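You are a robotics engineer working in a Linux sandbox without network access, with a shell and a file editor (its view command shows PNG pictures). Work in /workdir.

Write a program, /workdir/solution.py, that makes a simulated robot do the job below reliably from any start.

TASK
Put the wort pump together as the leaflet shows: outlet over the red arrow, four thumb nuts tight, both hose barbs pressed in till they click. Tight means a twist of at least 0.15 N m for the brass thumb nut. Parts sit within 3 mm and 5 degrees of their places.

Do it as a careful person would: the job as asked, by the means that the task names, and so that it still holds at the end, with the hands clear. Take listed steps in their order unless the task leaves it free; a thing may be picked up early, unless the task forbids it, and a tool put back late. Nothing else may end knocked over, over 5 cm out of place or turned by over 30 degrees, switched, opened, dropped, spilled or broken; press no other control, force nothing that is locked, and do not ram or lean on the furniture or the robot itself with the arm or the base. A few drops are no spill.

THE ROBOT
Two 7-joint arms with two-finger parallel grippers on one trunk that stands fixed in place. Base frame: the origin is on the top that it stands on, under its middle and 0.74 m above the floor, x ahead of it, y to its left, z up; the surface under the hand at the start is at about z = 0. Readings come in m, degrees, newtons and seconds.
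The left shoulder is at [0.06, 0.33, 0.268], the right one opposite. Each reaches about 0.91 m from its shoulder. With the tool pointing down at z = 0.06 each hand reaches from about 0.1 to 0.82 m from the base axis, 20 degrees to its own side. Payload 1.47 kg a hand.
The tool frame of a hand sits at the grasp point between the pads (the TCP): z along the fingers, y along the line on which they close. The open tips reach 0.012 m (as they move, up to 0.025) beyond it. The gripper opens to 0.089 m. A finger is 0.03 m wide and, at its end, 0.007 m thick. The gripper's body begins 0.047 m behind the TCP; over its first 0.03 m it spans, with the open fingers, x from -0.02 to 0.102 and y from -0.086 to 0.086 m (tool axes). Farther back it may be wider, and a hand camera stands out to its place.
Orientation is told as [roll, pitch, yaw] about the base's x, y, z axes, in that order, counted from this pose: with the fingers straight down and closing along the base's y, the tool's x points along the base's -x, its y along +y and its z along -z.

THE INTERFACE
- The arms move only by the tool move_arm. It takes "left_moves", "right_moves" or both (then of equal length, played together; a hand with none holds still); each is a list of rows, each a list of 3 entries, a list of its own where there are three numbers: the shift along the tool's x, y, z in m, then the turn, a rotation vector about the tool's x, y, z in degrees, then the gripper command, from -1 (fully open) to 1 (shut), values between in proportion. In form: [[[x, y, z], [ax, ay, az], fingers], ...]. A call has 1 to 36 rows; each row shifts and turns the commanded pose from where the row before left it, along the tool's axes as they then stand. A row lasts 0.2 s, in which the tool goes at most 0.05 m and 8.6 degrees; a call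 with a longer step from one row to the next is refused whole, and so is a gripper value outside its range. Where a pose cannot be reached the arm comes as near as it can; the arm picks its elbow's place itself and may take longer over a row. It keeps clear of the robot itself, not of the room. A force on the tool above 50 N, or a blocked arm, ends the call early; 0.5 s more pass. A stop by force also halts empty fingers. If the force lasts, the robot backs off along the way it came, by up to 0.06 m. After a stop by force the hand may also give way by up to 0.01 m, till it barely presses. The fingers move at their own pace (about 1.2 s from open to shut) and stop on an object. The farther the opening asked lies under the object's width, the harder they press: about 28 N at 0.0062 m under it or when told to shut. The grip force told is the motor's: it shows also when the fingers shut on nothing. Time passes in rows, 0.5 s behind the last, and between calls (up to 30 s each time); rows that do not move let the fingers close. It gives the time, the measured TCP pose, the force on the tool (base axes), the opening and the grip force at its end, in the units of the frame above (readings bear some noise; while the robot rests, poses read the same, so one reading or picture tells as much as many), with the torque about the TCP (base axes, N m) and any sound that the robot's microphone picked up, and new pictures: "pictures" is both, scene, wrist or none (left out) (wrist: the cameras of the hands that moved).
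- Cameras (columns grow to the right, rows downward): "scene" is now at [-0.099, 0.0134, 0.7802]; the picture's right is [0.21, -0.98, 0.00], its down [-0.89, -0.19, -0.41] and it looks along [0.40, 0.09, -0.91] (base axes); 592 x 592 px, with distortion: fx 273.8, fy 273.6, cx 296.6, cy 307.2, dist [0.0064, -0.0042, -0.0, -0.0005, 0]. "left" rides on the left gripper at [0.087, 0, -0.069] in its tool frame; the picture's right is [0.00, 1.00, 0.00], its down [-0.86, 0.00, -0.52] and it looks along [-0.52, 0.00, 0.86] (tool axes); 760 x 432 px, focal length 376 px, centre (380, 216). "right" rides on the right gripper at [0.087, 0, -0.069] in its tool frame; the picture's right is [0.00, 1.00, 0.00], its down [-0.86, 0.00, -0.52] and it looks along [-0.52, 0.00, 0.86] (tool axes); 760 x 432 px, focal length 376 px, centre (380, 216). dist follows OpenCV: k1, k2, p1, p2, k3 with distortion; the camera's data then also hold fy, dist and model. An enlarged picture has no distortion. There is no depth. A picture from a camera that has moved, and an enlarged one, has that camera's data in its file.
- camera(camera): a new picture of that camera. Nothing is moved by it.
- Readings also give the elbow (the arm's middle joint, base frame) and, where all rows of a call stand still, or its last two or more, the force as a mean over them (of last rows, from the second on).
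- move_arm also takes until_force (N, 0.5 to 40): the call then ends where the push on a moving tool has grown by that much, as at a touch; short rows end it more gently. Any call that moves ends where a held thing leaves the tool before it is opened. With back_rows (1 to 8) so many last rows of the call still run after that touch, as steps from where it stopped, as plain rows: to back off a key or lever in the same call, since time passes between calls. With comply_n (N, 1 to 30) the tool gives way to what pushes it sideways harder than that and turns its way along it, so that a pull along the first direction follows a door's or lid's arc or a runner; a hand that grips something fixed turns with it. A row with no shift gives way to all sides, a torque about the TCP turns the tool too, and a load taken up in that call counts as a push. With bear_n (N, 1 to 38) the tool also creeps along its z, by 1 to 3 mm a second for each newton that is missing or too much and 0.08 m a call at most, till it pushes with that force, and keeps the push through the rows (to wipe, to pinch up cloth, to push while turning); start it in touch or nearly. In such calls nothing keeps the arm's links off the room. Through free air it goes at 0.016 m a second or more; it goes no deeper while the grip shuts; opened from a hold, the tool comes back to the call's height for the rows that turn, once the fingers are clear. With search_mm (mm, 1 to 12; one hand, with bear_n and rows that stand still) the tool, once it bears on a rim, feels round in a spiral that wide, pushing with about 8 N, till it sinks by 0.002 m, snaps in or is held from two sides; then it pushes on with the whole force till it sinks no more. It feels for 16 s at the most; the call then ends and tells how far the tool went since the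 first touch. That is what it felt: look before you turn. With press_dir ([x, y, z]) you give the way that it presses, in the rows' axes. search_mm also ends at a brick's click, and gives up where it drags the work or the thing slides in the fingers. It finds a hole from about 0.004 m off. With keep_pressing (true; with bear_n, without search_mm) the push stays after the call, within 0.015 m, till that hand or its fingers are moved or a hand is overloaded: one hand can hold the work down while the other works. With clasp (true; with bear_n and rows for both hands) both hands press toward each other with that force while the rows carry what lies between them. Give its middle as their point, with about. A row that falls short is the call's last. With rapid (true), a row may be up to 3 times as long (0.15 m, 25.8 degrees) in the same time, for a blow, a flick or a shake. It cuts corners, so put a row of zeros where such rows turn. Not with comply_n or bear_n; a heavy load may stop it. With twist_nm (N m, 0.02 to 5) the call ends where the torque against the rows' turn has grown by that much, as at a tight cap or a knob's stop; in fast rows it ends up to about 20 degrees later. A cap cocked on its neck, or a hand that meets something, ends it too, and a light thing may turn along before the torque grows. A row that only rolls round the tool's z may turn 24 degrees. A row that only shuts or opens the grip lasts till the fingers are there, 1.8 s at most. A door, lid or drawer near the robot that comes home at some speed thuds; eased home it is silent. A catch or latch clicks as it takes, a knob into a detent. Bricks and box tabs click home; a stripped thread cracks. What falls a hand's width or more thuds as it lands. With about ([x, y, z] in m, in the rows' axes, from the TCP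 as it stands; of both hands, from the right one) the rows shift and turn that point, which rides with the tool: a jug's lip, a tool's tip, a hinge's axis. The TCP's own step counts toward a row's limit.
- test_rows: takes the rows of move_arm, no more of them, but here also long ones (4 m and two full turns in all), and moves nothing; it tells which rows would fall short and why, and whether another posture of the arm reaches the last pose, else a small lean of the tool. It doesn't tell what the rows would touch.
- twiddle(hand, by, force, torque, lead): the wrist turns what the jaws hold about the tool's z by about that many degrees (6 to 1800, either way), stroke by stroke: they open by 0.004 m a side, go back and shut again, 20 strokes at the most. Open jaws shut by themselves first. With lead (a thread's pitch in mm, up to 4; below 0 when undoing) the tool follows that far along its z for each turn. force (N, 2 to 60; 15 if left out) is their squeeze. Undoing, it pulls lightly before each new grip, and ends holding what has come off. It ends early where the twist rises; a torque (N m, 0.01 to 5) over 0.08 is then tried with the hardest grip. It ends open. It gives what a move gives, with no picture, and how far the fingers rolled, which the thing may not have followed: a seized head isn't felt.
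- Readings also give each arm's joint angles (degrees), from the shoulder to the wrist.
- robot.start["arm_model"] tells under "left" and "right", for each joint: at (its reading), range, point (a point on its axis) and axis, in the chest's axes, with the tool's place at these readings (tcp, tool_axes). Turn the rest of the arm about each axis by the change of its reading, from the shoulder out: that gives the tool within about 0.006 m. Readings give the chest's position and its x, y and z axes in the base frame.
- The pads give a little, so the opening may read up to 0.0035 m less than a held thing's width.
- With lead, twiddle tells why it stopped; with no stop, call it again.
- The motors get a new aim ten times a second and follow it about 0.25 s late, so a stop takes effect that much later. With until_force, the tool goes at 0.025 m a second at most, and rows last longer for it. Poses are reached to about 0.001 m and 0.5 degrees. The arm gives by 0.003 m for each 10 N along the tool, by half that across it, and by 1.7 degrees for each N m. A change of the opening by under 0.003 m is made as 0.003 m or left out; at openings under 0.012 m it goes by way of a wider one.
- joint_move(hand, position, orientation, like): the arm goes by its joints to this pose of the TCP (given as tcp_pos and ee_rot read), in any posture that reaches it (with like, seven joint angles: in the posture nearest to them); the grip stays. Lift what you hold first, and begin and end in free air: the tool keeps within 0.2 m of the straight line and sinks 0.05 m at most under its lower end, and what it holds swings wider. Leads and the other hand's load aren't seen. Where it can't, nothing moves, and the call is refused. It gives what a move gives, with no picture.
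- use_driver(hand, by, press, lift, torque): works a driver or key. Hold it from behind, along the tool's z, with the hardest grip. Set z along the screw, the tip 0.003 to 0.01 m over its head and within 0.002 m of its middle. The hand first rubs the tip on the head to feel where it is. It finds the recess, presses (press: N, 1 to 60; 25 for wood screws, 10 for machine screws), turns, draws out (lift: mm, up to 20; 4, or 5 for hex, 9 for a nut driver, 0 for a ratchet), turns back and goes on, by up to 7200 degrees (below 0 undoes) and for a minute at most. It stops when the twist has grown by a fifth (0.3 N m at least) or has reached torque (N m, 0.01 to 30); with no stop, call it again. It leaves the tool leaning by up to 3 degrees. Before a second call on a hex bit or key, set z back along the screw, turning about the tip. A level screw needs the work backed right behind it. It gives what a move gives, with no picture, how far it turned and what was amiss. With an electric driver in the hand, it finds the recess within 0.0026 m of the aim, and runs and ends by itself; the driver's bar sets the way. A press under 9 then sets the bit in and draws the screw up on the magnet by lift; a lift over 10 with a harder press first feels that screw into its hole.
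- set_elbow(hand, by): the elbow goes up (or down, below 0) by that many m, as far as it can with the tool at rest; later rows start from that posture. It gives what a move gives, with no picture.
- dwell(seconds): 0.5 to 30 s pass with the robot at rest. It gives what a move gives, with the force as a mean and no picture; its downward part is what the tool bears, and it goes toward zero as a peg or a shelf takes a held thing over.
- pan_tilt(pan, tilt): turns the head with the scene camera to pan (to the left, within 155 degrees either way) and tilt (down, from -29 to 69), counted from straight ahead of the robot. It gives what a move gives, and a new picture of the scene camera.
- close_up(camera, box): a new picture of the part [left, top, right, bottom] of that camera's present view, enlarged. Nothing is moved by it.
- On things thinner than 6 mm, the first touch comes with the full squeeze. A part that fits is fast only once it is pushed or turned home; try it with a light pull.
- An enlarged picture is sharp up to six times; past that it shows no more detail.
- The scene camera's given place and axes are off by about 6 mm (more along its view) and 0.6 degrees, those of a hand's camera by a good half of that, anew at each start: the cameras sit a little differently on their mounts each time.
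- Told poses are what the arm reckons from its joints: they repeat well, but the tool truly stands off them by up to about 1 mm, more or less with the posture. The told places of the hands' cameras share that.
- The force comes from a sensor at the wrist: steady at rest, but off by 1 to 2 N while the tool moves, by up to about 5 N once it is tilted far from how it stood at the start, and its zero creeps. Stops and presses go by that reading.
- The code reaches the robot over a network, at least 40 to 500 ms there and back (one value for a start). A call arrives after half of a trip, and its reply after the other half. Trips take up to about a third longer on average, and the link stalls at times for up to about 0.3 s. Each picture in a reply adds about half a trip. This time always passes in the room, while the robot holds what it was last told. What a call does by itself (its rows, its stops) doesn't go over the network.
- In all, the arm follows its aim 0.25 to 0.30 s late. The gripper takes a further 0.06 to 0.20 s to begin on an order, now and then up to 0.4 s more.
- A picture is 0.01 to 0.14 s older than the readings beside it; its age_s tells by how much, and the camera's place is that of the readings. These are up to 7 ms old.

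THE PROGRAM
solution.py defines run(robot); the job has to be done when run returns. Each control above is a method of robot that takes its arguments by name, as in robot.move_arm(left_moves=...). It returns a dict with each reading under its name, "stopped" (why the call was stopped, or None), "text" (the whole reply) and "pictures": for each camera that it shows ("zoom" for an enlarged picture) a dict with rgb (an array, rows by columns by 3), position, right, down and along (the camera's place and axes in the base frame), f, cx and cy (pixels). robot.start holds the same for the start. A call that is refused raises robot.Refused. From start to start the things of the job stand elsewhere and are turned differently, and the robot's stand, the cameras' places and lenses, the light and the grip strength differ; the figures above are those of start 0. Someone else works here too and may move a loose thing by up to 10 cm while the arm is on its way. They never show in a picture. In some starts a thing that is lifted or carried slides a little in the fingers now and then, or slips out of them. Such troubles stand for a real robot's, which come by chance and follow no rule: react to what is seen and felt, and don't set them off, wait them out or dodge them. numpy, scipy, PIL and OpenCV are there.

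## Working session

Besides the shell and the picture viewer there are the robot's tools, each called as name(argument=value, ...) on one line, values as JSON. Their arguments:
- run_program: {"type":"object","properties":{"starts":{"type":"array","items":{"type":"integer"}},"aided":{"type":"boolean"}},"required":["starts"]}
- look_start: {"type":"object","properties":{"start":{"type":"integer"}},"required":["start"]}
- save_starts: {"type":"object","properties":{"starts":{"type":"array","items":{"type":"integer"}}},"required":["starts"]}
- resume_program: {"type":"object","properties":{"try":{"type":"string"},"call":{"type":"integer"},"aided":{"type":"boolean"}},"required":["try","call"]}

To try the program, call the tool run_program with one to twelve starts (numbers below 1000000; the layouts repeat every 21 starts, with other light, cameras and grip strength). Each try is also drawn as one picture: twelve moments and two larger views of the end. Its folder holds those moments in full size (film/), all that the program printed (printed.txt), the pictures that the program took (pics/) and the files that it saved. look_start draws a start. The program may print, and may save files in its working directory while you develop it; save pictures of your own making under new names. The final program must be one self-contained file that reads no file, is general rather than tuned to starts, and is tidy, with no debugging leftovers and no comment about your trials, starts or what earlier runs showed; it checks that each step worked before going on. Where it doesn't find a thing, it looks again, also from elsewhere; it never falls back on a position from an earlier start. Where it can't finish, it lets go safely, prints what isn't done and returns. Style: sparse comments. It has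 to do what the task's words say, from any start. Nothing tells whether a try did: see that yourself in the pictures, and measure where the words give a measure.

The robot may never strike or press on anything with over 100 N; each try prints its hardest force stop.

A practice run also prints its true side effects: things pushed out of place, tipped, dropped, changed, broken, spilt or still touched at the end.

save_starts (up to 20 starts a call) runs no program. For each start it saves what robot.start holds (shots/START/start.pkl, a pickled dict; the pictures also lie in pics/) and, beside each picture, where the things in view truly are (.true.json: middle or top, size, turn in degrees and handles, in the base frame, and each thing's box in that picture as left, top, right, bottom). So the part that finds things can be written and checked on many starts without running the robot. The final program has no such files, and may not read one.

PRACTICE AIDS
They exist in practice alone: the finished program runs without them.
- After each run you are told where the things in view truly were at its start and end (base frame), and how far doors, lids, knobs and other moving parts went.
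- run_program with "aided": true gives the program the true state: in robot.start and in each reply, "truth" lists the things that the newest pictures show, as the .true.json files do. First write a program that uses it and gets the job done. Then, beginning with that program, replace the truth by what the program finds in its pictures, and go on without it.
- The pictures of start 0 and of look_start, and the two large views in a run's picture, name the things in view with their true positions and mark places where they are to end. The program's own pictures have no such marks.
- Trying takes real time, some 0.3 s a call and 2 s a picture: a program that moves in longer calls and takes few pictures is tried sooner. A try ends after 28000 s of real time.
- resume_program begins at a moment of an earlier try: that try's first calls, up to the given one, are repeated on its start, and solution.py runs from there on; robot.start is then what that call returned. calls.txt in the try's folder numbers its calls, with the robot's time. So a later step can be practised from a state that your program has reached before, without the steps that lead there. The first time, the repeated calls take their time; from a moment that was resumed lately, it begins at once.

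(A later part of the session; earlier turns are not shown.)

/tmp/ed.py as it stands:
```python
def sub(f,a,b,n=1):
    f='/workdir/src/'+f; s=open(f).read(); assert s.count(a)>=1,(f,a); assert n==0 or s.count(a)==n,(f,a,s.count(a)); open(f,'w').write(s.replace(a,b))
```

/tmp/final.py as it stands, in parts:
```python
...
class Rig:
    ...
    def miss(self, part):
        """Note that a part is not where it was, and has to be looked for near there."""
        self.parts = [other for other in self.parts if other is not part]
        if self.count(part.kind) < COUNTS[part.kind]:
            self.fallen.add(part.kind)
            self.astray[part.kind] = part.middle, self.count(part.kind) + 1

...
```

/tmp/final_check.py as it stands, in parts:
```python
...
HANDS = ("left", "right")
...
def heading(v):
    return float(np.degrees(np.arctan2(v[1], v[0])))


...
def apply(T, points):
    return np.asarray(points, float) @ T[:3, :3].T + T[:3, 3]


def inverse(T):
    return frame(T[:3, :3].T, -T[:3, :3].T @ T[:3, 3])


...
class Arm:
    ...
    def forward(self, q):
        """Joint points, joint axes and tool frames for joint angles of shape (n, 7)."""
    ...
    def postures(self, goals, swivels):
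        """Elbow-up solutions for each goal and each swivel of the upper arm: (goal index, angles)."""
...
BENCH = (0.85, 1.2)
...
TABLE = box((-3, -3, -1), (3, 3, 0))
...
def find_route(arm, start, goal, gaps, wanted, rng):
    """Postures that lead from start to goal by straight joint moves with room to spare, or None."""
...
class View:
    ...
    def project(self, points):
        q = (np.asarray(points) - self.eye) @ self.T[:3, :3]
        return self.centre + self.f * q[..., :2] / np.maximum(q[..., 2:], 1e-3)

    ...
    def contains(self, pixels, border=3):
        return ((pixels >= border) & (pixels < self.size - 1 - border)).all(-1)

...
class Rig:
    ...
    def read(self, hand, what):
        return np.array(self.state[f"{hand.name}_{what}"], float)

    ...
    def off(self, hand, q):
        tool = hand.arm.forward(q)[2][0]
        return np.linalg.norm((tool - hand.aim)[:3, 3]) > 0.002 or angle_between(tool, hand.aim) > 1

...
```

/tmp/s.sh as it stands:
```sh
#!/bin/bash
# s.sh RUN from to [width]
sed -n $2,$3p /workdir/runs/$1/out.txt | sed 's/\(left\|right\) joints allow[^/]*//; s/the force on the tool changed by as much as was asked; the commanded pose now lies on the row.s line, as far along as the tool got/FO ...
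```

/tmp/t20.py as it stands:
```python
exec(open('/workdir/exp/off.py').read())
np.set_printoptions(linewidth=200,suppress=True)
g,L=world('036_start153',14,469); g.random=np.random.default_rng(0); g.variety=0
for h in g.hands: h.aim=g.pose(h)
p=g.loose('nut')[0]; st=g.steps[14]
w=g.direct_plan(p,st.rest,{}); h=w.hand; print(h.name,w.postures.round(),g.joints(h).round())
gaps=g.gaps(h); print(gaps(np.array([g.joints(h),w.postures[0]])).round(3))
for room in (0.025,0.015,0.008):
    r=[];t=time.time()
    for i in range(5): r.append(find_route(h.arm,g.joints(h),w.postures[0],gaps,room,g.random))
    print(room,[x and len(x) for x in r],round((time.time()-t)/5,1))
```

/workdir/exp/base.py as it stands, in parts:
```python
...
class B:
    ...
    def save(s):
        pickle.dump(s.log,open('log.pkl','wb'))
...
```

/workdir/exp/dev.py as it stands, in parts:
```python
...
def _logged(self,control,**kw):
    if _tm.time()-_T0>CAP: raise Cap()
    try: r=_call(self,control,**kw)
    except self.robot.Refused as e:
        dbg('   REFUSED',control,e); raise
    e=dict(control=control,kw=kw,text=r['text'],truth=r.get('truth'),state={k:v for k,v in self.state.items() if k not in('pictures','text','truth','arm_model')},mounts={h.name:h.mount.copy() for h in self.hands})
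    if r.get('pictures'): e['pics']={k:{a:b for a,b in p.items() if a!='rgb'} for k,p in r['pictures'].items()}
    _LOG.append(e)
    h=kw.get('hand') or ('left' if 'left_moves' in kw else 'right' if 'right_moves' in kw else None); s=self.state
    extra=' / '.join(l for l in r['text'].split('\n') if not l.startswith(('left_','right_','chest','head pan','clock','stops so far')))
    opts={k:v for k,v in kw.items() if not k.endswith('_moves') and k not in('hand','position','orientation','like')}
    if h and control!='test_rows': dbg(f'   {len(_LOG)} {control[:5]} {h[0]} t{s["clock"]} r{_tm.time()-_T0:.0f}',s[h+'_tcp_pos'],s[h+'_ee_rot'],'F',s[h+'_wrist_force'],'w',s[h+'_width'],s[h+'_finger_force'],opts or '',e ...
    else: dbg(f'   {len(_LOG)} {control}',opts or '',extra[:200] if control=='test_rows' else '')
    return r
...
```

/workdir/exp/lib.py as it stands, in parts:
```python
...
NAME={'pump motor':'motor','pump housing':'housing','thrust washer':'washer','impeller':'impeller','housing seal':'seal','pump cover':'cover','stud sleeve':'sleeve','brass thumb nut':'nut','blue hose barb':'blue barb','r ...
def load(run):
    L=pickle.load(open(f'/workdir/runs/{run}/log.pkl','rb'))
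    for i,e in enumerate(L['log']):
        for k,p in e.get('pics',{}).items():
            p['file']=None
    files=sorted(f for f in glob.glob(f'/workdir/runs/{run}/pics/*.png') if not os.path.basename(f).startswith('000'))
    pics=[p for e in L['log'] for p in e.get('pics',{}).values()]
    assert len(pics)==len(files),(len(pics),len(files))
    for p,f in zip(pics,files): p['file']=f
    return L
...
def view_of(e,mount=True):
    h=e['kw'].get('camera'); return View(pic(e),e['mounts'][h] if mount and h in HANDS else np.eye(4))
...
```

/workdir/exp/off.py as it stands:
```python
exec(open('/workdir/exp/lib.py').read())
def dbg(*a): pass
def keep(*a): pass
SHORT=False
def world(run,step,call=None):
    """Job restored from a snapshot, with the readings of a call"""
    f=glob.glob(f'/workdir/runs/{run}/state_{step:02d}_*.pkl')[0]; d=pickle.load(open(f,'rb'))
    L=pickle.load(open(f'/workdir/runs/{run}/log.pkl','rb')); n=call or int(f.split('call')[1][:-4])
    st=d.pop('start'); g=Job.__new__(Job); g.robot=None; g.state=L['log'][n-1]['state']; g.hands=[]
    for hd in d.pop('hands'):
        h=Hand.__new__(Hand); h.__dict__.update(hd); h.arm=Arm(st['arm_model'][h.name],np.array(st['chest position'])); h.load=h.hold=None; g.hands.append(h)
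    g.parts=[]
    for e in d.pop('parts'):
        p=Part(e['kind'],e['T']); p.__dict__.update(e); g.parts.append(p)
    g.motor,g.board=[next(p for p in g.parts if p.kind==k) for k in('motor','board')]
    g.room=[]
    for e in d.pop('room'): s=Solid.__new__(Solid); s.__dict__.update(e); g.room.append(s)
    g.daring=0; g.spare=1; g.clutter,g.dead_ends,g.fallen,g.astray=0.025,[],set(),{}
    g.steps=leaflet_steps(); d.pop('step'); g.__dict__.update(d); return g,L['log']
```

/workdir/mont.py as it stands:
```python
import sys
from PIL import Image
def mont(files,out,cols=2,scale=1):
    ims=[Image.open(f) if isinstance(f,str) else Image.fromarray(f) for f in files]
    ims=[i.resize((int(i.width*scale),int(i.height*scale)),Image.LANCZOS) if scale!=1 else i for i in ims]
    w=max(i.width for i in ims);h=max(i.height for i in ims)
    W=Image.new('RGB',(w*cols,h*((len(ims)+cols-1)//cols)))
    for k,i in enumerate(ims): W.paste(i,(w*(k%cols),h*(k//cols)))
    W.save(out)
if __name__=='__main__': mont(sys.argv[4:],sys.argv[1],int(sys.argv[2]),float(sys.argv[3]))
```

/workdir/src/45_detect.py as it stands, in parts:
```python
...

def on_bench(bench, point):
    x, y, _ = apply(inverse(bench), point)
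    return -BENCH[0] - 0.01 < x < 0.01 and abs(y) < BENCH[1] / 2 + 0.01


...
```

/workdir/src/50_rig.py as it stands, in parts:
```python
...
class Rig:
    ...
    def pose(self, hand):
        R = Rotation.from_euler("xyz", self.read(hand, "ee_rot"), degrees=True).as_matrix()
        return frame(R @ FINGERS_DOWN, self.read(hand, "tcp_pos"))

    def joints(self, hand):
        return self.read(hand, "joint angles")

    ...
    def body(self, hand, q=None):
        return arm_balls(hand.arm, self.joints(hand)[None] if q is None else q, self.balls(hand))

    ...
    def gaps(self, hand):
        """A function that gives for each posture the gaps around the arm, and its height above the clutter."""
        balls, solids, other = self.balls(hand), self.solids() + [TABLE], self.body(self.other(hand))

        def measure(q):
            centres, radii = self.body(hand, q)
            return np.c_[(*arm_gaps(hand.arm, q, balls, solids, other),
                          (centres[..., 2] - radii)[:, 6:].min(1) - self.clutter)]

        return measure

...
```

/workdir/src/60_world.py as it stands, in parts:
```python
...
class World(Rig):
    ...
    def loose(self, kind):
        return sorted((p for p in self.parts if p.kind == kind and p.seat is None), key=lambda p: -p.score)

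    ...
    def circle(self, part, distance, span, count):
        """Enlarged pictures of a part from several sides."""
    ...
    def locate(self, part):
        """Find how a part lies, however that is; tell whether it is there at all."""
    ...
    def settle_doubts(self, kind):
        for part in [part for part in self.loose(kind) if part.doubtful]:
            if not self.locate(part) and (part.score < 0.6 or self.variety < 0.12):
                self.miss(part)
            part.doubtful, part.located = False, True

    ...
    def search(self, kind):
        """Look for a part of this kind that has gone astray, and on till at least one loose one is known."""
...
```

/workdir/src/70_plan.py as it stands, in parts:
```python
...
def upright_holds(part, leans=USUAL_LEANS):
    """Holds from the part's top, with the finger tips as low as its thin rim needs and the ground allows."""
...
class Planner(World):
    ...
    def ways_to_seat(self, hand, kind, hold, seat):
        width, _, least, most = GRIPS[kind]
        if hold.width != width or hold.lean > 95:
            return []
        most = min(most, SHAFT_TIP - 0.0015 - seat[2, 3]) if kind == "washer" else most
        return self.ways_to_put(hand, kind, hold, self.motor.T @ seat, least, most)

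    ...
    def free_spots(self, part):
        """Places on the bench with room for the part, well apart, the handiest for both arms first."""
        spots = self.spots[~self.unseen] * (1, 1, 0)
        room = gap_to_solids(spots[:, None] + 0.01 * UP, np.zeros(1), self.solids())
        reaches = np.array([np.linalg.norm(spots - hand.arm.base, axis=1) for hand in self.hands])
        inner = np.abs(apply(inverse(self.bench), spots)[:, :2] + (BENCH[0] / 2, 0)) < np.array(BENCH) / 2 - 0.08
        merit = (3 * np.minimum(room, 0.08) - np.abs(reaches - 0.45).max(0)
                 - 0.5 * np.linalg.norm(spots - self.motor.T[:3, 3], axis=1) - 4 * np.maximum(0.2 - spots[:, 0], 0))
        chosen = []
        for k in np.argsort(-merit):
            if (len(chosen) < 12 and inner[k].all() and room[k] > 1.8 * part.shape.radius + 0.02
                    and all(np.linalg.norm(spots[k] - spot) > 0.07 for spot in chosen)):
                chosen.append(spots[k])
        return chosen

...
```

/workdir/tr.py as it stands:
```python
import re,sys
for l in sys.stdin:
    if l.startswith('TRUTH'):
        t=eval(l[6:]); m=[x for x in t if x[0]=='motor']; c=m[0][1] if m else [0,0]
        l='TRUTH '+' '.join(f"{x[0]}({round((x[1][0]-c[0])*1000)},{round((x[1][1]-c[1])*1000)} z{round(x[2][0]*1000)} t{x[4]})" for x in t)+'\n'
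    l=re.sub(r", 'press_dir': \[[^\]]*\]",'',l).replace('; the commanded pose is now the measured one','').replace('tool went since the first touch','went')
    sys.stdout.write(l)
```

```bash
cd /workdir; /tmp/s.sh 038_start159 787 830 200; grep -n "TRUTH" runs/038_start159/out.txt | tail -1 | cut -c1-600; python - <<'E'
import pickle,numpy as np
L=pickle.load(open('/workdir/runs/038_start159/log.pkl','rb'))['log']
print(L[-1].keys())
seen={}
for i,e in enumerate(L):
    if i<560: continue
    for t in e.get('truth') or e.get('state',{}).get('truth') or []:
        if 'nut' in t['name'] and t['centre'][2]<0.12: seen.setdefault((tuple(np.round(t['centre'],3)),round(t['tilt'])),[]).append(i+1)
for k,v in seen.items(): print(k,v[:12])
E
```

```text
=== step 14 nut real 2036
plan nut [-0.089 -0.044  0.008] 0 right lean 40 merit 1.03 False
   553 joint r [-0.0178, -0.148, 0.3083] [-3.8, 4.9, 170.0] F [0.6, 0.0, 0.5] w 0.0 22.2  
   554 joint r [-0.1454, -0.1164, 0.1989] [0.1, 40.3, -120.2] F [0.9, -0.6, 0.2] w 0.0 22.5  
   555 joint r [-0.1091, -0.0782, 0.0783] [-0.1, 40.0, -120.0] F [0.6, -0.8, 0.1] w 0.0 22.9  
   557 move_ r [-0.1089, -0.0782, 0.0781] [0.0, 40.0, -120.0] F [0.9, -0.8, -0.1] w 0.0319 0.1  
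measure nut 0.62 [-0.0878 -0.0456  0.    ] 0.0
   559 move_ r [-0.1013, -0.0686, 0.0625] [0.0, 40.0, -120.0] F [0.5, -0.7, -0.1] w 0.0319 0.0  
   560 move_ r [-0.0916, -0.0518, 0.0402] [0.0, 40.0, -120.0] F [0.8, -0.7, -0.1] w 0.0319 0.0 {uf7} 
   561 move_ r [-0.0917, -0.0516, 0.0342] [0.0, 40.0, -120.0] F [0.8, -0.8, -0.2] w 0.0319 0.0 {uf7} 
   562 move_ r [-0.0917, -0.0516, 0.0343] [0.0, 40.0, -120.0] F [1.1, -1.1, 0.1] w 0.0228 28.6  
   563 move_ r [-0.0911, -0.052, 0.0395] [0.0, 40.0, -120.0] F [0.8, -0.8, -0.5] w 0.0228 28.1 {uf14} 
   564 move_ r [-0.1076, -0.0798, 0.0779] [0.0, 40.0, -120.0] F [0.6, -0.4, -0.5] w 0.0228 28.2  
   565 joint l [0.2337, 0.2297, 0.4554] [0.1, 0.2, 113.4] F [-0.2, -0.2, 0.4] w 0.0307 0.1  
   566 move_ r [-0.1167, -0.0843, 0.0777] [0.1, 40.8, -117.9] F [0.5, -0.7, -0.5] w 0.0228 27.8  
   567 move_ r [-0.3262, -0.0249, 0.2849] [-35.7, 27.8, -140.9] F [0.8, -0.7, 0.0] w 0.0 22.8  / heard: thud / stopped in row 13 (right hand): the held thing left the tool
   568 dwell {'seconds': 0.5} 
SETBACK the nut has left the right hand 
   569 joint r [-0.3363, -0.048, 0.2088] [0.0, 29.9, -90.1] F [0.7, -0.6, 0.1] w 0.0 22.8  
   571 joint l [0.2612, 0.3303, 0.4549] [0.2, 0.1, 143.3] F [-0.2, -0.2, -0.2] w 0.0307 0.1  
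   572 joint r [-0.406, -0.2936, 0.4237] [-67.4, 68.1, -151.7] F [0.8, -0.9, 0.1] w 0.0 22.5  
   573 joint r [-0.0731, -0.0508, 0.5337] [-41.6, 44.8, 174.3] F [0.4, -1.0, -0.1] w 0.0 22.7  
   574 joint r [0.2035, -0.1762, 0.515] [-24.5, 9.7, 149.9] F [0.6, -0.7, -0.2] w 0.0 22.9  
   575 joint r [0.261, -0.3296, 0.4554] [0.0, 0.1, 91.0] F [0.4, -0.2, -0.3] w 0.0 22.8  
   576 pan_tilt {'pan': 14.07748802244414, 'tilt': 60} 
resurvey 0.82 [ 0.    -0.    -0.001] 0.2
board again [ 0. -0.  0.]
   585 joint l [0.2656, 0.1157, 0.2168] [0.0, 15.0, 90.1] F [0.3, -0.3, 0.1] w 0.0307 0.1  
   587 joint l [0.3073, 0.13, 0.2116] [0.1, 0.0, -165.0] F [-0.2, -0.2, -0.1] w 0.0307 0.0  
   589 joint l [0.2662, 0.1981, 0.1953] [0.0, -15.1, -89.7] F [-0.1, -0.2, 0.0] w 0.0307 0.1  
786:TRUTH [('motor', [0.266, 0.118, 0.065], [0.0, 0.13], 143.0, 0), ('housing', [0.255, 0.128, 0.091], [0.066, 0.116], 143.0, 0), ('shaft', [0.266, 0.118, 0.093], [0.069, 0.117], -48.0, 1), ('washer', [0.267, 0.118, 0.108], [0.106, 0.111], -125.0, 0), ('impeller', [0.267, 0.118, 0.094], [0.083, 0.106], 178.0, 0), ('washer', [0.266, 0.119, 0.08], [0.078, 0.083], 143.0, 0), ('seal', [0.266, 0.119, 0.109], [0.106, 0.112], -89.0, 0), ('cover', [0.266, 0.119, 0.126], [0.112, 0.14], 144.0, 0), ('sleeve', [0.314, 0.125, 0.103], [0.094, 0.112], 78.0, 0), ('sleeve', [0.218, 0.112, 0.103], [0.094, 0.112
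dict_keys(['control', 'kw', 'text', 'truth', 'state', 'mounts', 'pics', 'fits'])
((np.float64(-0.088), np.float64(-0.046), np.float64(0.008)), 0) [561, 562]
((np.float64(-0.088), np.float64(-0.046), np.float64(0.013)), 0) [563]
((np.float64(-0.104), np.float64(-0.073), np.float64(0.052)), 0) [564, 565]
((np.float64(-0.113), np.float64(-0.078), np.float64(0.052)), 1) [566]
((np.float64(-0.405), np.float64(-0.183), np.float64(0.023)), 95) [567]
((np.float64(-0.42), np.float64(-0.196), np.float64(0.008)), 0) [568, 569, 570, 571, 572, 573, 574, 575, 576, 577, 578, 579]
```

```bash
cd /workdir; cat > /tmp/t22.py <<'E'
exec(open('/workdir/exp/off.py').read())
g,L=world('038_start159',14)
p=np.array([-0.42,-0.196,0.008]); print(apply(inverse(g.bench),p),heading(g.bench[:3,0]),apply(inverse(g.bench),np.zeros(3)))
d=np.linalg.norm(g.spots-p,axis=1); print(d.min(), g.unseen[d<0.06], g.unseen.sum())
E
python /tmp/t22.py; grep -n "^inspect" runs/038_start159/out.txt | sed -n 1,40p | cut -d: -f2 | tr '\n' ';'; ls runs/038_start159/pics | sed -n '1,400p' | wc -l; python - <<'E'
exec(open('/workdir/exp/off.py').read())
LL=load('038_start159')['log']
p=np.array([-0.42,-0.196,0.008]); fs=[]
for i,e in enumerate(LL):
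    if i>566 and e.get('pics'):
        v=view_of(e); u=v.project(p)
        if v.contains(u) and (p-v.eye)@v.T[:3,2]>0:
            print(i+1,e['control'],e['kw'].get('camera'),u.round()); im=v.rgb.copy(); cv2.circle(im,tuple(u.astype(int)),20,(255,0,255),1); f=f'/tmp/n{i}.png'; Image.fromarray(im).resize((760,int(760*im.shape[0]/im.shape[1]))).save(f); fs.append(f)
mont(fs[:6],'/tmp/m.png',3,0.7)
E
```

```text
[-0.75667837 -0.71680453  0.008     ] -44.5 [-0.5944914  -0.28262555  0.        ]
0.1368732812549922 [] 68
inspect impeller [ 0.21 -0.02  0.01] 252;inspect impeller [0.17 0.36 0.01] 242;inspect impeller [0.17 0.29 0.01] 191;inspect impeller [ 0.08 -0.01  0.01] 185;inspect impeller [-0.09  0.03  0.01] 176;inspect impeller [ 0.56 -0.16  0.01] 169;inspect impeller [-0.22  0.01  0.01] 163;inspect impeller [ 0.47 -0.25  0.01] 118;inspect impeller [ 0.65 -0.07  0.01] 112;inspect impeller [0.63 0.09 0.01] 106;inspect nut [-0.34 -0.05  0.01] 55;inspect nut [-0.08 -0.03  0.01] 52;inspect nut [ 0.08 -0.22  0.01] 51;inspect nut [ 0.12 -0.25  0.01] 42;inspect nut [ 0.03 -0.41  0.01] 41;inspect nut [ 0.42 -0.31  0.01] 40;inspect nut [ 0.46 -0.34  0.01] 36;inspect nut [ 0.51 -0.22  0.01] 34;inspect nut [ 0.49 -0.3   0.01] 30;inspect nut [ 0.53 -0.27  0.01] 28;inspect nut [ 0.56 -0.23  0.01] 26;inspect nut [ 0.6  -0.13  0.01] 24;inspect nut [ 0.6  -0.2   0.01] 20;inspect nut [ 0.63 -0.16  0.01] 18;inspect nut [ 0.67 -0.13  0.01] 16;inspect nut [ 0.68 -0.04  0.01] 14;inspect nut [0.38 0.72 0.01] 11;inspect nut [ 0.7  -0.09  0.01] 4;inspect nut [0.45 0.76 0.01] 3;inspect nut [-0.38 -0.05  0.01] 77;inspect nut [-0.16  0.03  0.01] 75;inspect nut [-0.09 -0.01  0.01] 32;inspect nut [-0.13 -0.29  0.01] 24;inspect nut [ 0.03 -0.06  0.01] 11;inspect nut [ 0.08 -0.22  0.01] 5;inspect nut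 [ 0.15 -0.01  0.01] 1;inspect nut [-0.34 -0.05  0.01] 175;inspect nut [-0.25 -0.17  0.01] 154;inspect nut [-0.08  0.01  0.01] 100;inspect nut [ 0.03 -0.06  0.01] 91;400
621 camera right [453. 402.]
666 camera left [560. 269.]
695 camera right [229. 396.]
722 camera left [538.  47.]
724 camera left [584. 186.]
778 camera right [566. 372.]
808 camera left [596. 235.]
810 camera left [ 26. 297.]
842 camera right [352. 577.]
915 camera left [ 74. 487.]
997 camera right [707. 207.]
```

View /tmp/m.png

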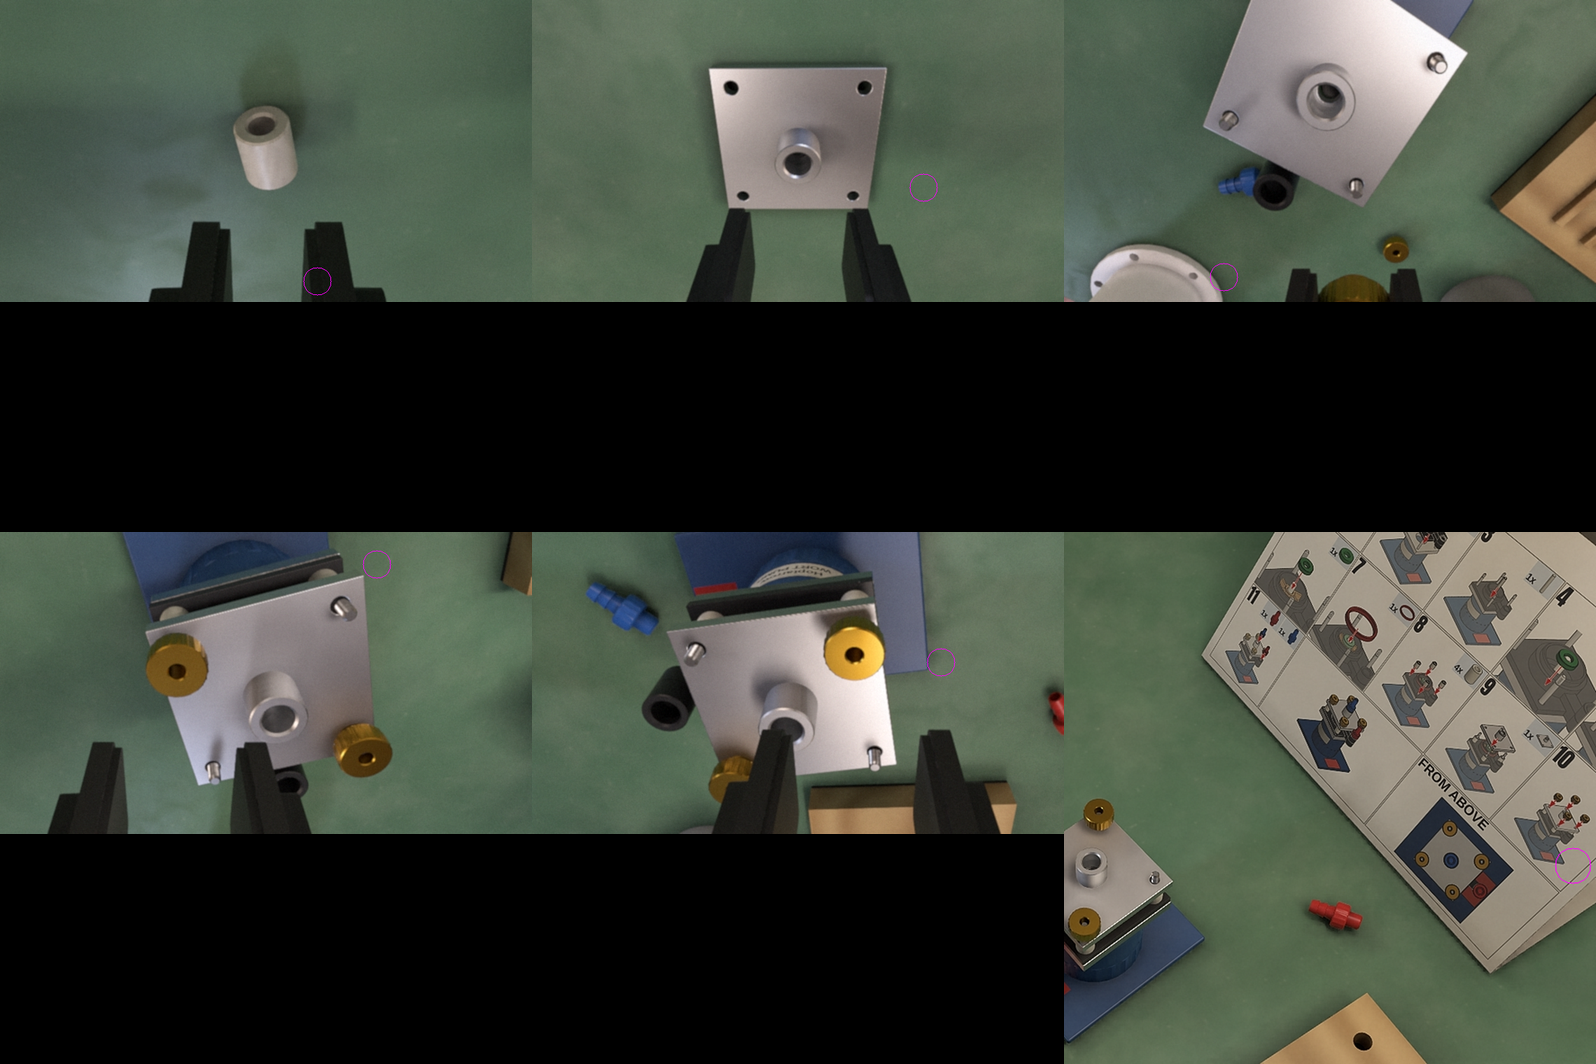

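View /workdir/runs/038_start159/film.png

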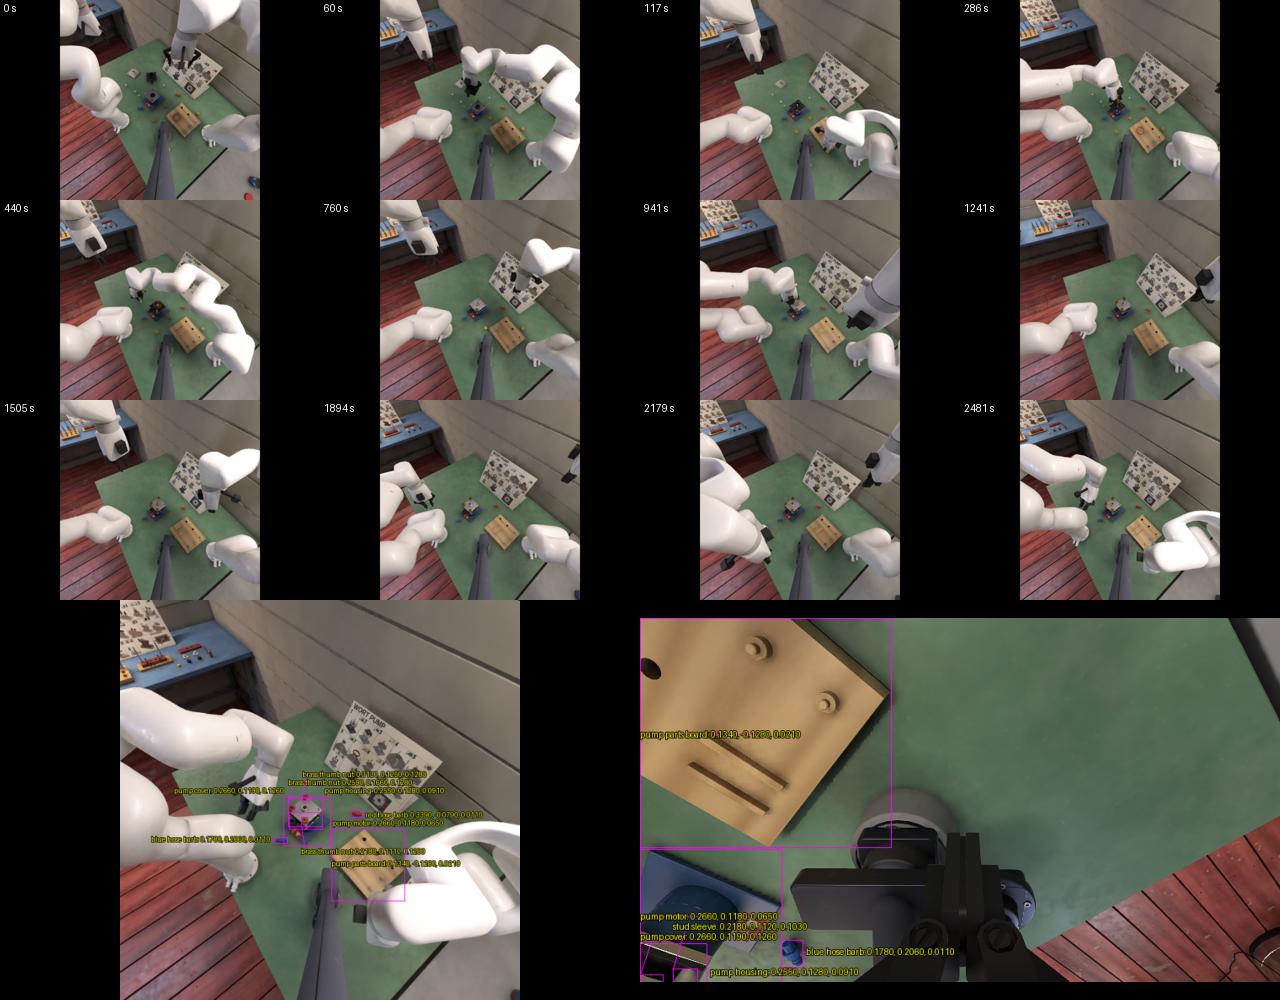

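```bash
cd /workdir; sed -i "s/if not os.path.basename(f).startswith('000'))/if not os.path.basename(f).startswith('000_')); files.sort(key=lambda f:int(os.path.basename(f).split('_')[0]))/" exp/lib.py; ls runs/038_start159/pics | sed -n '1,5p;395,400p'; grep -n "" runs/038_start159/calls.txt | sed -n '569,571p' | cut -c1-200
```

```text
000_left.json
000_left.png
000_right.json
000_right.png
000_scene.json
640_zoom.json
640_zoom.png
642_zoom.json
642_zoom.png
644_zoom.json
644_zoom.png
569:569 1020.5 s joint_move
570:570 1020.6 s camera
571:571 1022.1 s joint_move
```

```bash
cd /workdir; cat > /tmp/t23.py <<'E'
exec(open('/workdir/exp/off.py').read())
import re
D=[]
for run in sorted(glob.glob('/workdir/runs/03[368]_start*')):
    r=os.path.basename(run)
    try: g,L=world(r,0)
    except Exception as e: print(r,e); continue
    def edge(p):
        x,y,_=apply(inverse(g.bench),p); return min(x+BENCH[0],BENCH[1]/2-abs(y))
    low=[]
    for i,e in enumerate(L):
        s=e.get('state') or {}
        for h in HANDS:
            if s.get(h+'_finger_force',0)>8 and s[h+'_width']>0.004 and s[h+'_tcp_pos'][2]>0.13 and edge(s[h+'_tcp_pos'])<0.1: low.append((round(edge(s[h+'_tcp_pos']),2),round(s[h+'_tcp_pos'][2],2)))
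        m=re.search(r'\((left|right) hand\): the held thing left',e.get('text',''))
        if m:
            p=np.array(s[m.group(1)+'_tcp_pos']); prev=[t for t in L[i-1]['truth'] if t['name'] in NAME] if L[i-1].get('truth') else []
            q0=np.array(L[i-1]['state'][m.group(1)+'_tcp_pos']); t0=min(prev,key=lambda t:np.linalg.norm(np.array(t['centre'])-q0),default=None)
            if t0 and i+3<len(L):
                others=[np.array(t['centre']) for t in prev if t['name']==t0['name'] and t is not t0]
                c=[t for t in L[i+3]['truth'] or [] if t['name']==t0['name'] and all(np.linalg.norm(o-t['centre'])>0.004 for o in others)]
                if c: D.append((NAME[t0['name']],round(p[2],2),round(np.linalg.norm((np.array(c[0]['centre'])-p)[:2]),2),round(edge(c[0]['centre']),2)))
    print(r[4:],min(low,default=''),len(low),end='; ')
print(); print([tuple(x if isinstance(x,str) else float(x) for x in d) for d in sorted(D,key=lambda d:d[2])])
E
python /tmp/t23.py 2>&1 | sed 's/np.float64//g'
```

```text
start106  0; start114  0; start118  0; start120  0; start138  0; start139  0; start140  0; start141  0; start142  0; start143  0; start144  0; start145  0; start147  0; start148  0; start149  0; start150  0; start151  0; start152  0; start153 ((0.08), 0.4) 2; start154  0; start155  0; start156  0; start157  0; start158  0; start159  0; start160  0; start161  0; start162  0; start163  0; start164  0; start165  0; start166  0; start168  0; start171  0; start172  0; start178  0; 
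[('impeller', 0.05, 0.0, 0.42), ('housing', 0.07, 0.01, 0.42), ('housing', 0.07, 0.02, 0.25), ('sleeve', 0.14, 0.03, 0.27), ('nut', 0.28, 0.03, 0.32), ('housing', 0.15, 0.05, 0.26), ('nut', 0.12, 0.05, 0.26), ('nut', 0.12, 0.05, 0.26), ('red barb', 0.13, 0.06, 0.38), ('nut', 0.12, 0.06, 0.34), ('nut', 0.1, 0.07, 0.34), ('housing', 0.22, 0.09, 0.41), ('blue barb', 0.12, 0.18, 0.46), ('nut', 0.28, 0.2, -0.12)]
```

```bash
cd /workdir; cat > /tmp/t24.py <<'E'
import re,glob,pickle,sys,numpy as np
for f in sorted(glob.glob(f'/workdir/runs/{sys.argv[1]}_start*/out.txt')):
    txt=open(f).read(); out=[]
    for blk in txt.split('=== step')[12:16]:
        s=[re.match(r'stroke (\d+) (\w+) \[.*\] ([-\d.]+)',l) for l in blk.split('\n') if l.startswith('stroke')]
        sn=[float(m.group(3)) for m in s if m.group(2)=='True']
        if s: out.append(f'{s[-1].group(1)}:{len(sn)}:{np.mean(sorted(sn)[-3:]):.2f}')
    L=pickle.load(open(f.replace('out.txt','log.pkl'),'rb'))['log']; T=[e['truth'] for e in L if e.get('truth')][-1]
    m=next(t for t in T if 'motor' in t['name']); worst=[]
    for k,z in (('shaft',[.093]),('washer',[.0805,.1085]),('impeller',[.0945]),('seal',[.109]),('cover',[.126]),('blue',[.1505])):
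        for t in T:
            if k in t['name']:
                d=np.array(t['centre'])-m['centre']; worst.append((round(1000*float(np.hypot(np.hypot(*d[:2]),min(abs(t['centre'][2]-a) for a in z))),1),k,round(t['tilt'])))
    print(f[19:27],out,max(worst),max(w[2] for w in worst),len(worst),re.findall(r'real (\d+) cpu',txt))
E
python /tmp/t24.py 038; for s in 161 165; do n=$(grep -n "does not go down" runs/038_start$s/out.txt | head -1 | cut -d: -f1); /tmp/s.sh 038_start$s $((n-32)) $((n+16)) 150 | grep "lowered\|in hand\|^pump\|SETB"; echo; done
```

```text
tart159/ ['2221:4:0.20', '2183:7:0.20', '2232:9:0.24'] (186.9, 'blue', 90) 90 2 ['5029']
tart160/ ['2244:10:0.20', '2186:10:0.25', '2185:2:0.12', '2204:6:0.20'] (1.1, 'blue', 0) 0 6 ['2336']
tart161/ ['2209:5:0.23', '2206:10:0.23', '2222:8:0.21', '2183:3:0.14'] (1.5, 'washer', 0) 0 6 ['2479']
tart162/ ['2210:5:0.22', '2199:10:0.22', '2198:4:0.21', '2199:6:0.23'] (1.1, 'washer', 0) 0 6 ['2706']
tart163/ ['2241:4:0.20', '2185:9:0.21', '2203:4:0.18', '2198:4:0.18'] (2.1, 'washer', 0) 0 5 ['2352']
tart164/ ['2197:3:0.11', '2194:9:0.26', '2231:10:0.22', '2197:5:0.24'] (1.5, 'washer', 0) 0 6 ['2909']
tart165/ ['2205:4:0.22', '2201:12:0.21', '2191:2:0.10', '2203:6:0.19'] (1.5, 'impeller', 0) 0 6 ['2453']
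tart166/ ['2208:4:0.23', '2185:10:0.22', '2208:4:0.24', '2195:2:0.07'] (2.0, 'seal', 0) 0 6 ['2619']
tart168/ ['2229:8:0.22', '2169:5:0.18', '2203:5:0.21', '2189:4:0.22'] (1.1, 'washer', 0) 0 6 ['2616']
tart171/ ['2223:5:0.24', '2171:6:0.19', '2213:6:0.19', '2230:10:0.23'] (1.1, 'washer', 0) 0 6 ['2295']
tart172/ ['2230:10:0.24', '2198:11:0.21', '2194:5:0.22', '2206:6:0.20'] (1.5, 'washer', 0) 0 6 ['3029']
tart178/ ['2212:3:0.14', '2197:10:0.20', '2211:7:0.21', '2182:3:0.13'] (1.1, 'washer', 0) 0 6 ['2591']
in hand housing 0.76 0.76 shift [-0.7  0.3  0.1] [-0.3  0.2 -0. ] turn [ 0.  -0.   0.7] [-0.1  0.3  0.7]
pump 0.36 0.82 [0.1 0.1 0.8] 0.07
lowered housing [ 1.  -0.2 32.2] drop 0.0
lowered housing [ 0.  -1.1 20.2] drop 0.0
lowered housing [-0.1 -0.9 20.3] drop 0.0
lowered housing [-0.3 -1.6 19.8] drop 0.0
lowered housing [ 0.4 -0.9 20.7] drop 0.0
lowered housing [-0.7 -2.3 19.3] drop 0.0
lowered housing [-0.2 -2.1 19.6] drop 0.0
lowered housing [-0.5 -3.6 19. ] drop 0.0
SETBACK the housing does not go down to its seat 
in hand housing 0.39 0.77 shift [ 2.7  0.3 -1.1] [ 2.2  0.3 -0.6] turn [-0.1  5.6 -1.1] [-0.1  5.6 -1.1]
in hand housing 0.75 0.77 shift [ 0.9 -0.2 -0.2] [ 0.4 -0.1 -0. ] turn [-0.  0. -0.] [-0.  -0.2  0. ]
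pump 0.37 0.86 [0.2 0.5 0.1] 0.03
lowered housing [ 0.6 -0.2 -0.5] drop 0.0

in hand sleeve 0.76 0.75 shift [ 2.2  0.4 -3.7] [-0.3  0.2 -0.6] turn [0. 0. 0.] [-0.2  0.1 -0. ]
pump 0.71 0.65 [-1.9 -1.6 -0.9] 0.63
lowered sleeve [ 0.  -0.   6.2] drop 0.0
lowered sleeve [0.  0.1 6.2] drop 0.0
lowered sleeve [0.3 0.1 5.3] drop 0.0
lowered sleeve [-0.3 -0.1  6.1] drop 0.0
lowered sleeve [ 0.5 -0.4  5.9] drop 0.0
lowered sleeve [ 0.  -0.4  6. ] drop 0.0
lowered sleeve [0.2 0.1 5.8] drop 0.0
SETBACK the sleeve does not go down to its seat 
in hand sleeve 0.69 0.61 shift [ 2.4  0.  -2.6] [ 0.1 -0.  -0.2] turn [0. 0. 0.] [0.  3.9 0. ]
pump 0.56 0.73 [1.7 0.5 0.3] 0.95
lowered sleeve [ 0.  -0.2 -0.2] drop 0.0
pump 0.58 0.72 [0.2 0.8 0.7] 0.04
```

```bash
cd /workdir; python - <<'E'
import re,glob
for f in sorted(glob.glob('/workdir/runs/038_start*/out.txt')):
    txt=open(f).read()
    for i,blk in enumerate(txt.split('=== step')[12:16]):
        s=[re.match(r'stroke (\d+) (\w+) \[.*\] ([-\d.]+)',l) for l in blk.split('\n') if l.startswith('stroke')]
        sn=[(int(m.group(1)),float(m.group(3))) for m in s if m.group(2)=='True']
        if s and len(sn)<5: print(f[23:26],i,sn)
E
n=$(grep -n "^stroke 2195" runs/038_start166/out.txt | tail -1| cut -d: -f1); /tmp/s.sh 038_start166 $((n-8)) $((n+2)) 220
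```

```text
159 0 [(2202, -0.15), (2209, 0.17), (2215, 0.18), (2221, 0.26)]
160 2 [(2179, -0.06), (2185, 0.3)]
161 3 [(2171, -0.1), (2177, 0.22), (2183, 0.29)]
162 2 [(2180, -0.06), (2186, 0.13), (2192, 0.23), (2198, 0.28)]
163 0 [(2223, -0.14), (2229, 0.12), (2235, 0.2), (2241, 0.27)]
163 2 [(2185, -0.13), (2191, 0.13), (2197, 0.13), (2203, 0.29)]
163 3 [(2180, -0.12), (2186, 0.15), (2192, 0.13), (2198, 0.27)]
164 0 [(2185, -0.11), (2191, 0.2), (2197, 0.25)]
165 0 [(2187, -0.12), (2193, 0.18), (2199, 0.22), (2205, 0.25)]
165 2 [(2185, -0.07), (2191, 0.27)]
166 0 [(2190, -0.14), (2196, 0.15), (2202, 0.22), (2208, 0.31)]
166 2 [(2190, -0.11), (2196, 0.17), (2202, 0.21), (2208, 0.33)]
166 3 [(2189, -0.13), (2195, 0.26)]
168 3 [(2171, -0.13), (2177, 0.14), (2183, 0.22), (2189, 0.29)]
178 0 [(2200, 0.03), (2206, 0.13), (2212, 0.25)]
178 3 [(2170, -0.12), (2176, 0.21), (2182, 0.29)]
   622 move_ r [0.2011, 0.1541, 0.1519] [-0.1, 0.0, 147.9] F [0.2, 1.4, 0.1] w 0.0225 28.0 {'twist_nm': 0.12} 
stroke 2060 False [0.2 1.4 0.1] -0.02
   623 move_ r [0.201, 0.1541, 0.1518] [-0.2, 0.0, 95.9] F [0.4, 1.1, 0.7] w 0.0225 27.8 {'twist_nm': 0.12} 
stroke 2112 False [0.4 1.1 0.7] -0.05
   624 move_ r [0.2011, 0.154, 0.1533] [0.2, 0.0, -0.1] F [0.6, 3.1, 0.0] w 0.0228 28.3  
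   625 move_ r [0.2009, 0.1538, 0.1531] [0.2, -0.1, -77.3] F [0.1, 1.4, 0.0] w 0.0228 28.2 {'twist_nm': 0.12} / stopped in row 11 (right hand): the torque grew by the amount asked
stroke 2189 True [0.1 1.4 0. ] -0.13
   626 move_ r [0.2008, 0.1539, 0.1531] [0.2, -0.1, -82.8] F [1.2, 1.5, 0.0] w 0.0228 27.6  
stroke 2195 True [1.2 1.5 0. ] 0.26
   627 move_ r [0.2009, 0.1538, 0.153] [0.2, -0.1, -83.2] F [0.8, 1.2, 0.1] w 0.0315 0.1  
   628 move_ r [0.2012, 0.1539, 0.1932] [0.2, 0.0, -83.2] F [0.6, 1.2, 0.2] w 0.0315 0.0  
```

```bash
cd /workdir; python - <<'E'
exec(open('/tmp/ed.py').read())
sub('45_detect.py','''def on_bench(bench, point):
    x, y, _ = apply(inverse(bench), point)
    return -BENCH[0] - 0.01 < x < 0.01 and abs(y) < BENCH[1] / 2 + 0.01
''','''def inland(bench, points):
    """How far points lie inside the bench's nearest edge."""
    return (np.array(BENCH) / 2 - np.abs(apply(inverse(bench), points)[..., :2] + (BENCH[0] / 2, 0))).min(-1)


def on_bench(bench, point):
    return inland(bench, point) > -0.01
''')
sub('70_plan.py','''        inner = np.abs(apply(inverse(self.bench), spots)[:, :2] + (BENCH[0] / 2, 0)) < np.array(BENCH) / 2 - 0.08
''','''        inner = inland(self.bench, spots) > 0.08
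''')
sub('70_plan.py','inner[k].all()','inner[k]')
sub('50_rig.py','''        """A function that gives for each posture the gaps around the arm, and its height above the clutter."""
        balls, solids, other = self.balls(hand), self.solids() + [TABLE], self.body(self.other(hand))
''','''        """A function that gives for each posture the gaps around the arm, its height above the clutter, and a
        gap that shrinks as a load nears the bench's edge."""
        balls, solids, other = self.balls(hand), self.solids() + [TABLE], self.body(self.other(hand))
        shore = min(inland(self.bench, hand.aim[:3, 3]) - 0.03, 0.15) if hand.load else -np.inf
''')
sub('50_rig.py','''                          (centres[..., 2] - radii)[:, 6:].min(1) - self.clutter)]
''','''                          (centres[..., 2] - radii)[:, 6:].min(1) - self.clutter,
                          np.maximum(0.025 + 0.2 * (inland(self.bench, centres[:, -1]) - shore), 0.009))]
''')
E
cat > /tmp/t25.py <<'E'
exec(open('/workdir/exp/off.py').read())
np.set_printoptions(linewidth=200,suppress=True)
for run,step,call,hi in (('038_start159',14,565,1),('036_start153',13,439,0),('036_start153',14,490,1)):
    g,L=world(run,step,call); g.random=np.random.default_rng(0); g.variety=0
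    for h in g.hands: h.aim=g.pose(h)
    h=g.hands[hi]; p=min(g.loose('nut'),key=lambda p:np.linalg.norm(p.middle-h.aim[:3,3])); st=g.steps[step]
    h.hold=[x for x in upright_holds(p) if round(x.lean)==40][0]; h.load=p; g.parts.remove(p); h.opening=0
    w=g.ways_to_seat(h,'nut',h.hold,st.rest)[0]; gaps=g.gaps(h); print(run,inland(g.bench,h.aim[:3,3]).round(3))
    for room in (0.025,0.015,0.008):
        r=[];t=time.time()
        for i in range(3):
            x=find_route(h.arm,g.joints(h),w.postures[0],gaps,room,g.random)
            if x:
                Q=np.vstack([np.linspace(a,b,10) for a,b in zip([g.joints(h)]+x,x)]); P=h.arm.forward(Q)[2][:,:3,3]
                r.append((len(x),round(float(inland(g.bench,P).min()),2),round(float(P[:,2].max()),2)))
            else: r.append(None)
        print(room,r,round((time.time()-t)/3,1))
E
python /tmp/t25.py
```

```text
038_start159 0.185
0.025 [(4, 0.16, 0.3), (4, 0.15, 0.33), (6, 0.15, 0.43)] 16.5
0.015 [(4, 0.12, 0.24), (5, 0.12, 0.24), (5, 0.16, 0.26)] 13.4
0.008 [(4, 0.13, 0.5), (4, 0.16, 0.24), (5, 0.13, 0.43)] 6.2
036_start153 0.156
0.025 [(2, 0.16, 0.35), (2, 0.16, 0.32), (3, 0.15, 0.34)] 1.2
0.015 [(2, 0.16, 0.28), (2, 0.16, 0.31), (2, 0.16, 0.31)] 0.9
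0.008 [(3, 0.16, 0.28), (2, 0.14, 0.41), (2, 0.16, 0.24)] 1.0
036_start153 0.177
0.025 [(4, 0.15, 0.24), None, None] 21.2
0.015 [(3, 0.17, 0.24), (4, 0.15, 0.24), None] 11.3
0.008 [(4, 0.18, 0.24), (6, 0.12, 0.51), (4, 0.14, 0.24)] 10.2
```

```bash
cd /workdir; python - <<'E'
exec(open('/tmp/ed.py').read())
sub('60_world.py','''            if not self.locate(part) and (part.score < 0.6 or self.variety < 0.12):
                self.miss(part)
''','''            if not self.locate(part):
                part.score *= 0.7
                if part.score < 0.42 or self.variety < 0.12:
                    self.miss(part)
''')
E
cat final.py; python final.py; head -30 solution.py; grep -n "dbg\|keep(\|SHORT\|_tb\|open(" solution.py; grep -n "#" solution.py | grep -v -- "----" | cut -c1-160; cp solution.py /workdir/final_v1.py; cp -r src src_v1
```

```text
"""python final.py [out] -> tidy solution.py without development lines, and a lint report"""
import sys,glob,re,ast,builtins,collections
src=''.join(open(f).read() for f in sorted(glob.glob('/workdir/src/[1-9]*.py')))
lines=[l for l in src.split('\n') if not re.match(r'\s*(dbg\(|keep\(|if SHORT|for view in views: keep\()',l)]
out='\n'.join(lines).rstrip('\n')+'\n'
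tree=ast.parse(out)
for i,l in enumerate(out.split('\n'),1):
    if len(l)>120: print('long',i,len(l),l.strip()[:60])
    if re.search(r'\b(dbg|keep\(|SHORT|_tb|truth)\b',l): print('DEV',i,l)
    if l!=l.rstrip(): print('space',i)
loads=collections.Counter(n.id for n in ast.walk(tree) if isinstance(n,ast.Name) and isinstance(n.ctx,ast.Load))
attrs=collections.Counter(n.attr for n in ast.walk(tree) if isinstance(n,ast.Attribute) and isinstance(n.ctx,ast.Load))
top=set()
for n in tree.body:
    if isinstance(n,(ast.FunctionDef,ast.ClassDef)): top.add(n.name)
    elif isinstance(n,(ast.Import,ast.ImportFrom)): top|={(a.asname or a.name) for a in n.names}
    else: top|={x.id for x in ast.walk(n) if isinstance(x,ast.Name) and isinstance(x.ctx,ast.Store)}
print('unused top',[t for t in top if not loads[t] and t!='run'])
for c in [n for n in tree.body if isinstance(n,ast.ClassDef)]:
    print(*[f'unused method {c.name}.{f.name}\n' for f in c.body if isinstance(f,ast.FunctionDef) and not attrs[f.name] and not f.name.startswith('__')],end='')
print('unused attrs',{n.attr for n in ast.walk(tree) if isinstance(n,ast.Attribute) and isinstance(n.ctx,ast.Store) and not attrs[n.attr]})
funcs=[n for n in tree.body if isinstance(n,ast.FunctionDef)]+[f for c in tree.body if isinstance(c,ast.ClassDef) for f in c.body if isinstance(f,ast.FunctionDef)]
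for f in funcs:
    st={n.id for n in ast.walk(f) if isinstance(n,ast.Name) and isinstance(n.ctx,ast.Store)}|{a.arg for n in ast.walk(f) if isinstance(n,ast.arguments) for a in n.args+n.kwonlyargs+[x for x in(n.vararg,n.kwarg) if x]}|{n.name for n in ast.walk(f) if isinstance(n,(ast.FunctionDef,ast.ExceptHandler)) and n is not f and n.name}
    ld={n.id for n in ast.walk(f) if isinstance(n,ast.Name) and isinstance(n.ctx,ast.Load)}
    if st-ld-{'_','self'}: print('unused local',f.name,st-ld-{'_','self'})
    if ld-st-top-set(dir(builtins)): print('UNDEFINED',f.name,ld-st-top-set(dir(builtins)))
open(sys.argv[1] if len(sys.argv)>1 else '/workdir/solution.py','w').write(out); print(out.count('\n'),'lines')
unused top []
unused attrs set()
2713 lines
import copy
from contextlib import contextmanager, suppress
from dataclasses import dataclass
from itertools import product

import cv2
import numpy as np
from scipy.optimize import least_squares
from scipy.sparse.csgraph import dijkstra
from scipy.spatial.transform import Rotation

HANDS = ("left", "right")
UP = np.array([0.0, 0.0, 1.0])
FINGERS_DOWN = np.diag([-1.0, 1.0, -1.0])
CAMERA_AT = np.array([0.087, 0.0, -0.069])
CAMERA_LOOK = np.array([-0.5183, 0.0, 0.8552])
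FULL_OPEN = 0.089


# ---------------------------------------------------------------- geometry

def unit(v):
    v = np.asarray(v, float)
    return v / np.maximum(np.linalg.norm(v, axis=-1, keepdims=True), 1e-12)


def wrap(degrees, period=360.0):
    return (degrees + period / 2) % period - period / 2


787:# kind: colour, least share of that colour, least edge match, height in the parts board, radius on which it lies
1740:# kind: width where it is gripped, height of the finger tips on it, least and most height from which it is let go
1761:# lean of the tool, place of the pads' lowest corner beside the part's axis, cost
```

```bash
cd /workdir; python - <<'E'
exec(open('/tmp/ed.py').read())
sub('10_kin.py','import copy\n','"""Puts the wort pump together: finds each part by its edges, fits it by feel, and checks it before the next."""\n\nimport copy\n')
E
sed -i 's/for i in range(5)/for i in range(1)/' /tmp/t20.py; python /tmp/t20.py | tail -3; python final.py; python -c "import runpy; runpy.run_path('/workdir/solution.py')"; cp solution.py final_v1.py; rm -rf src_v1; cp -r src src_v1
```

```text
0.025 [5] 1.8
0.015 [4] 1.2
0.008 [5] 2.3
unused top []
unused attrs set()
2715 lines
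```

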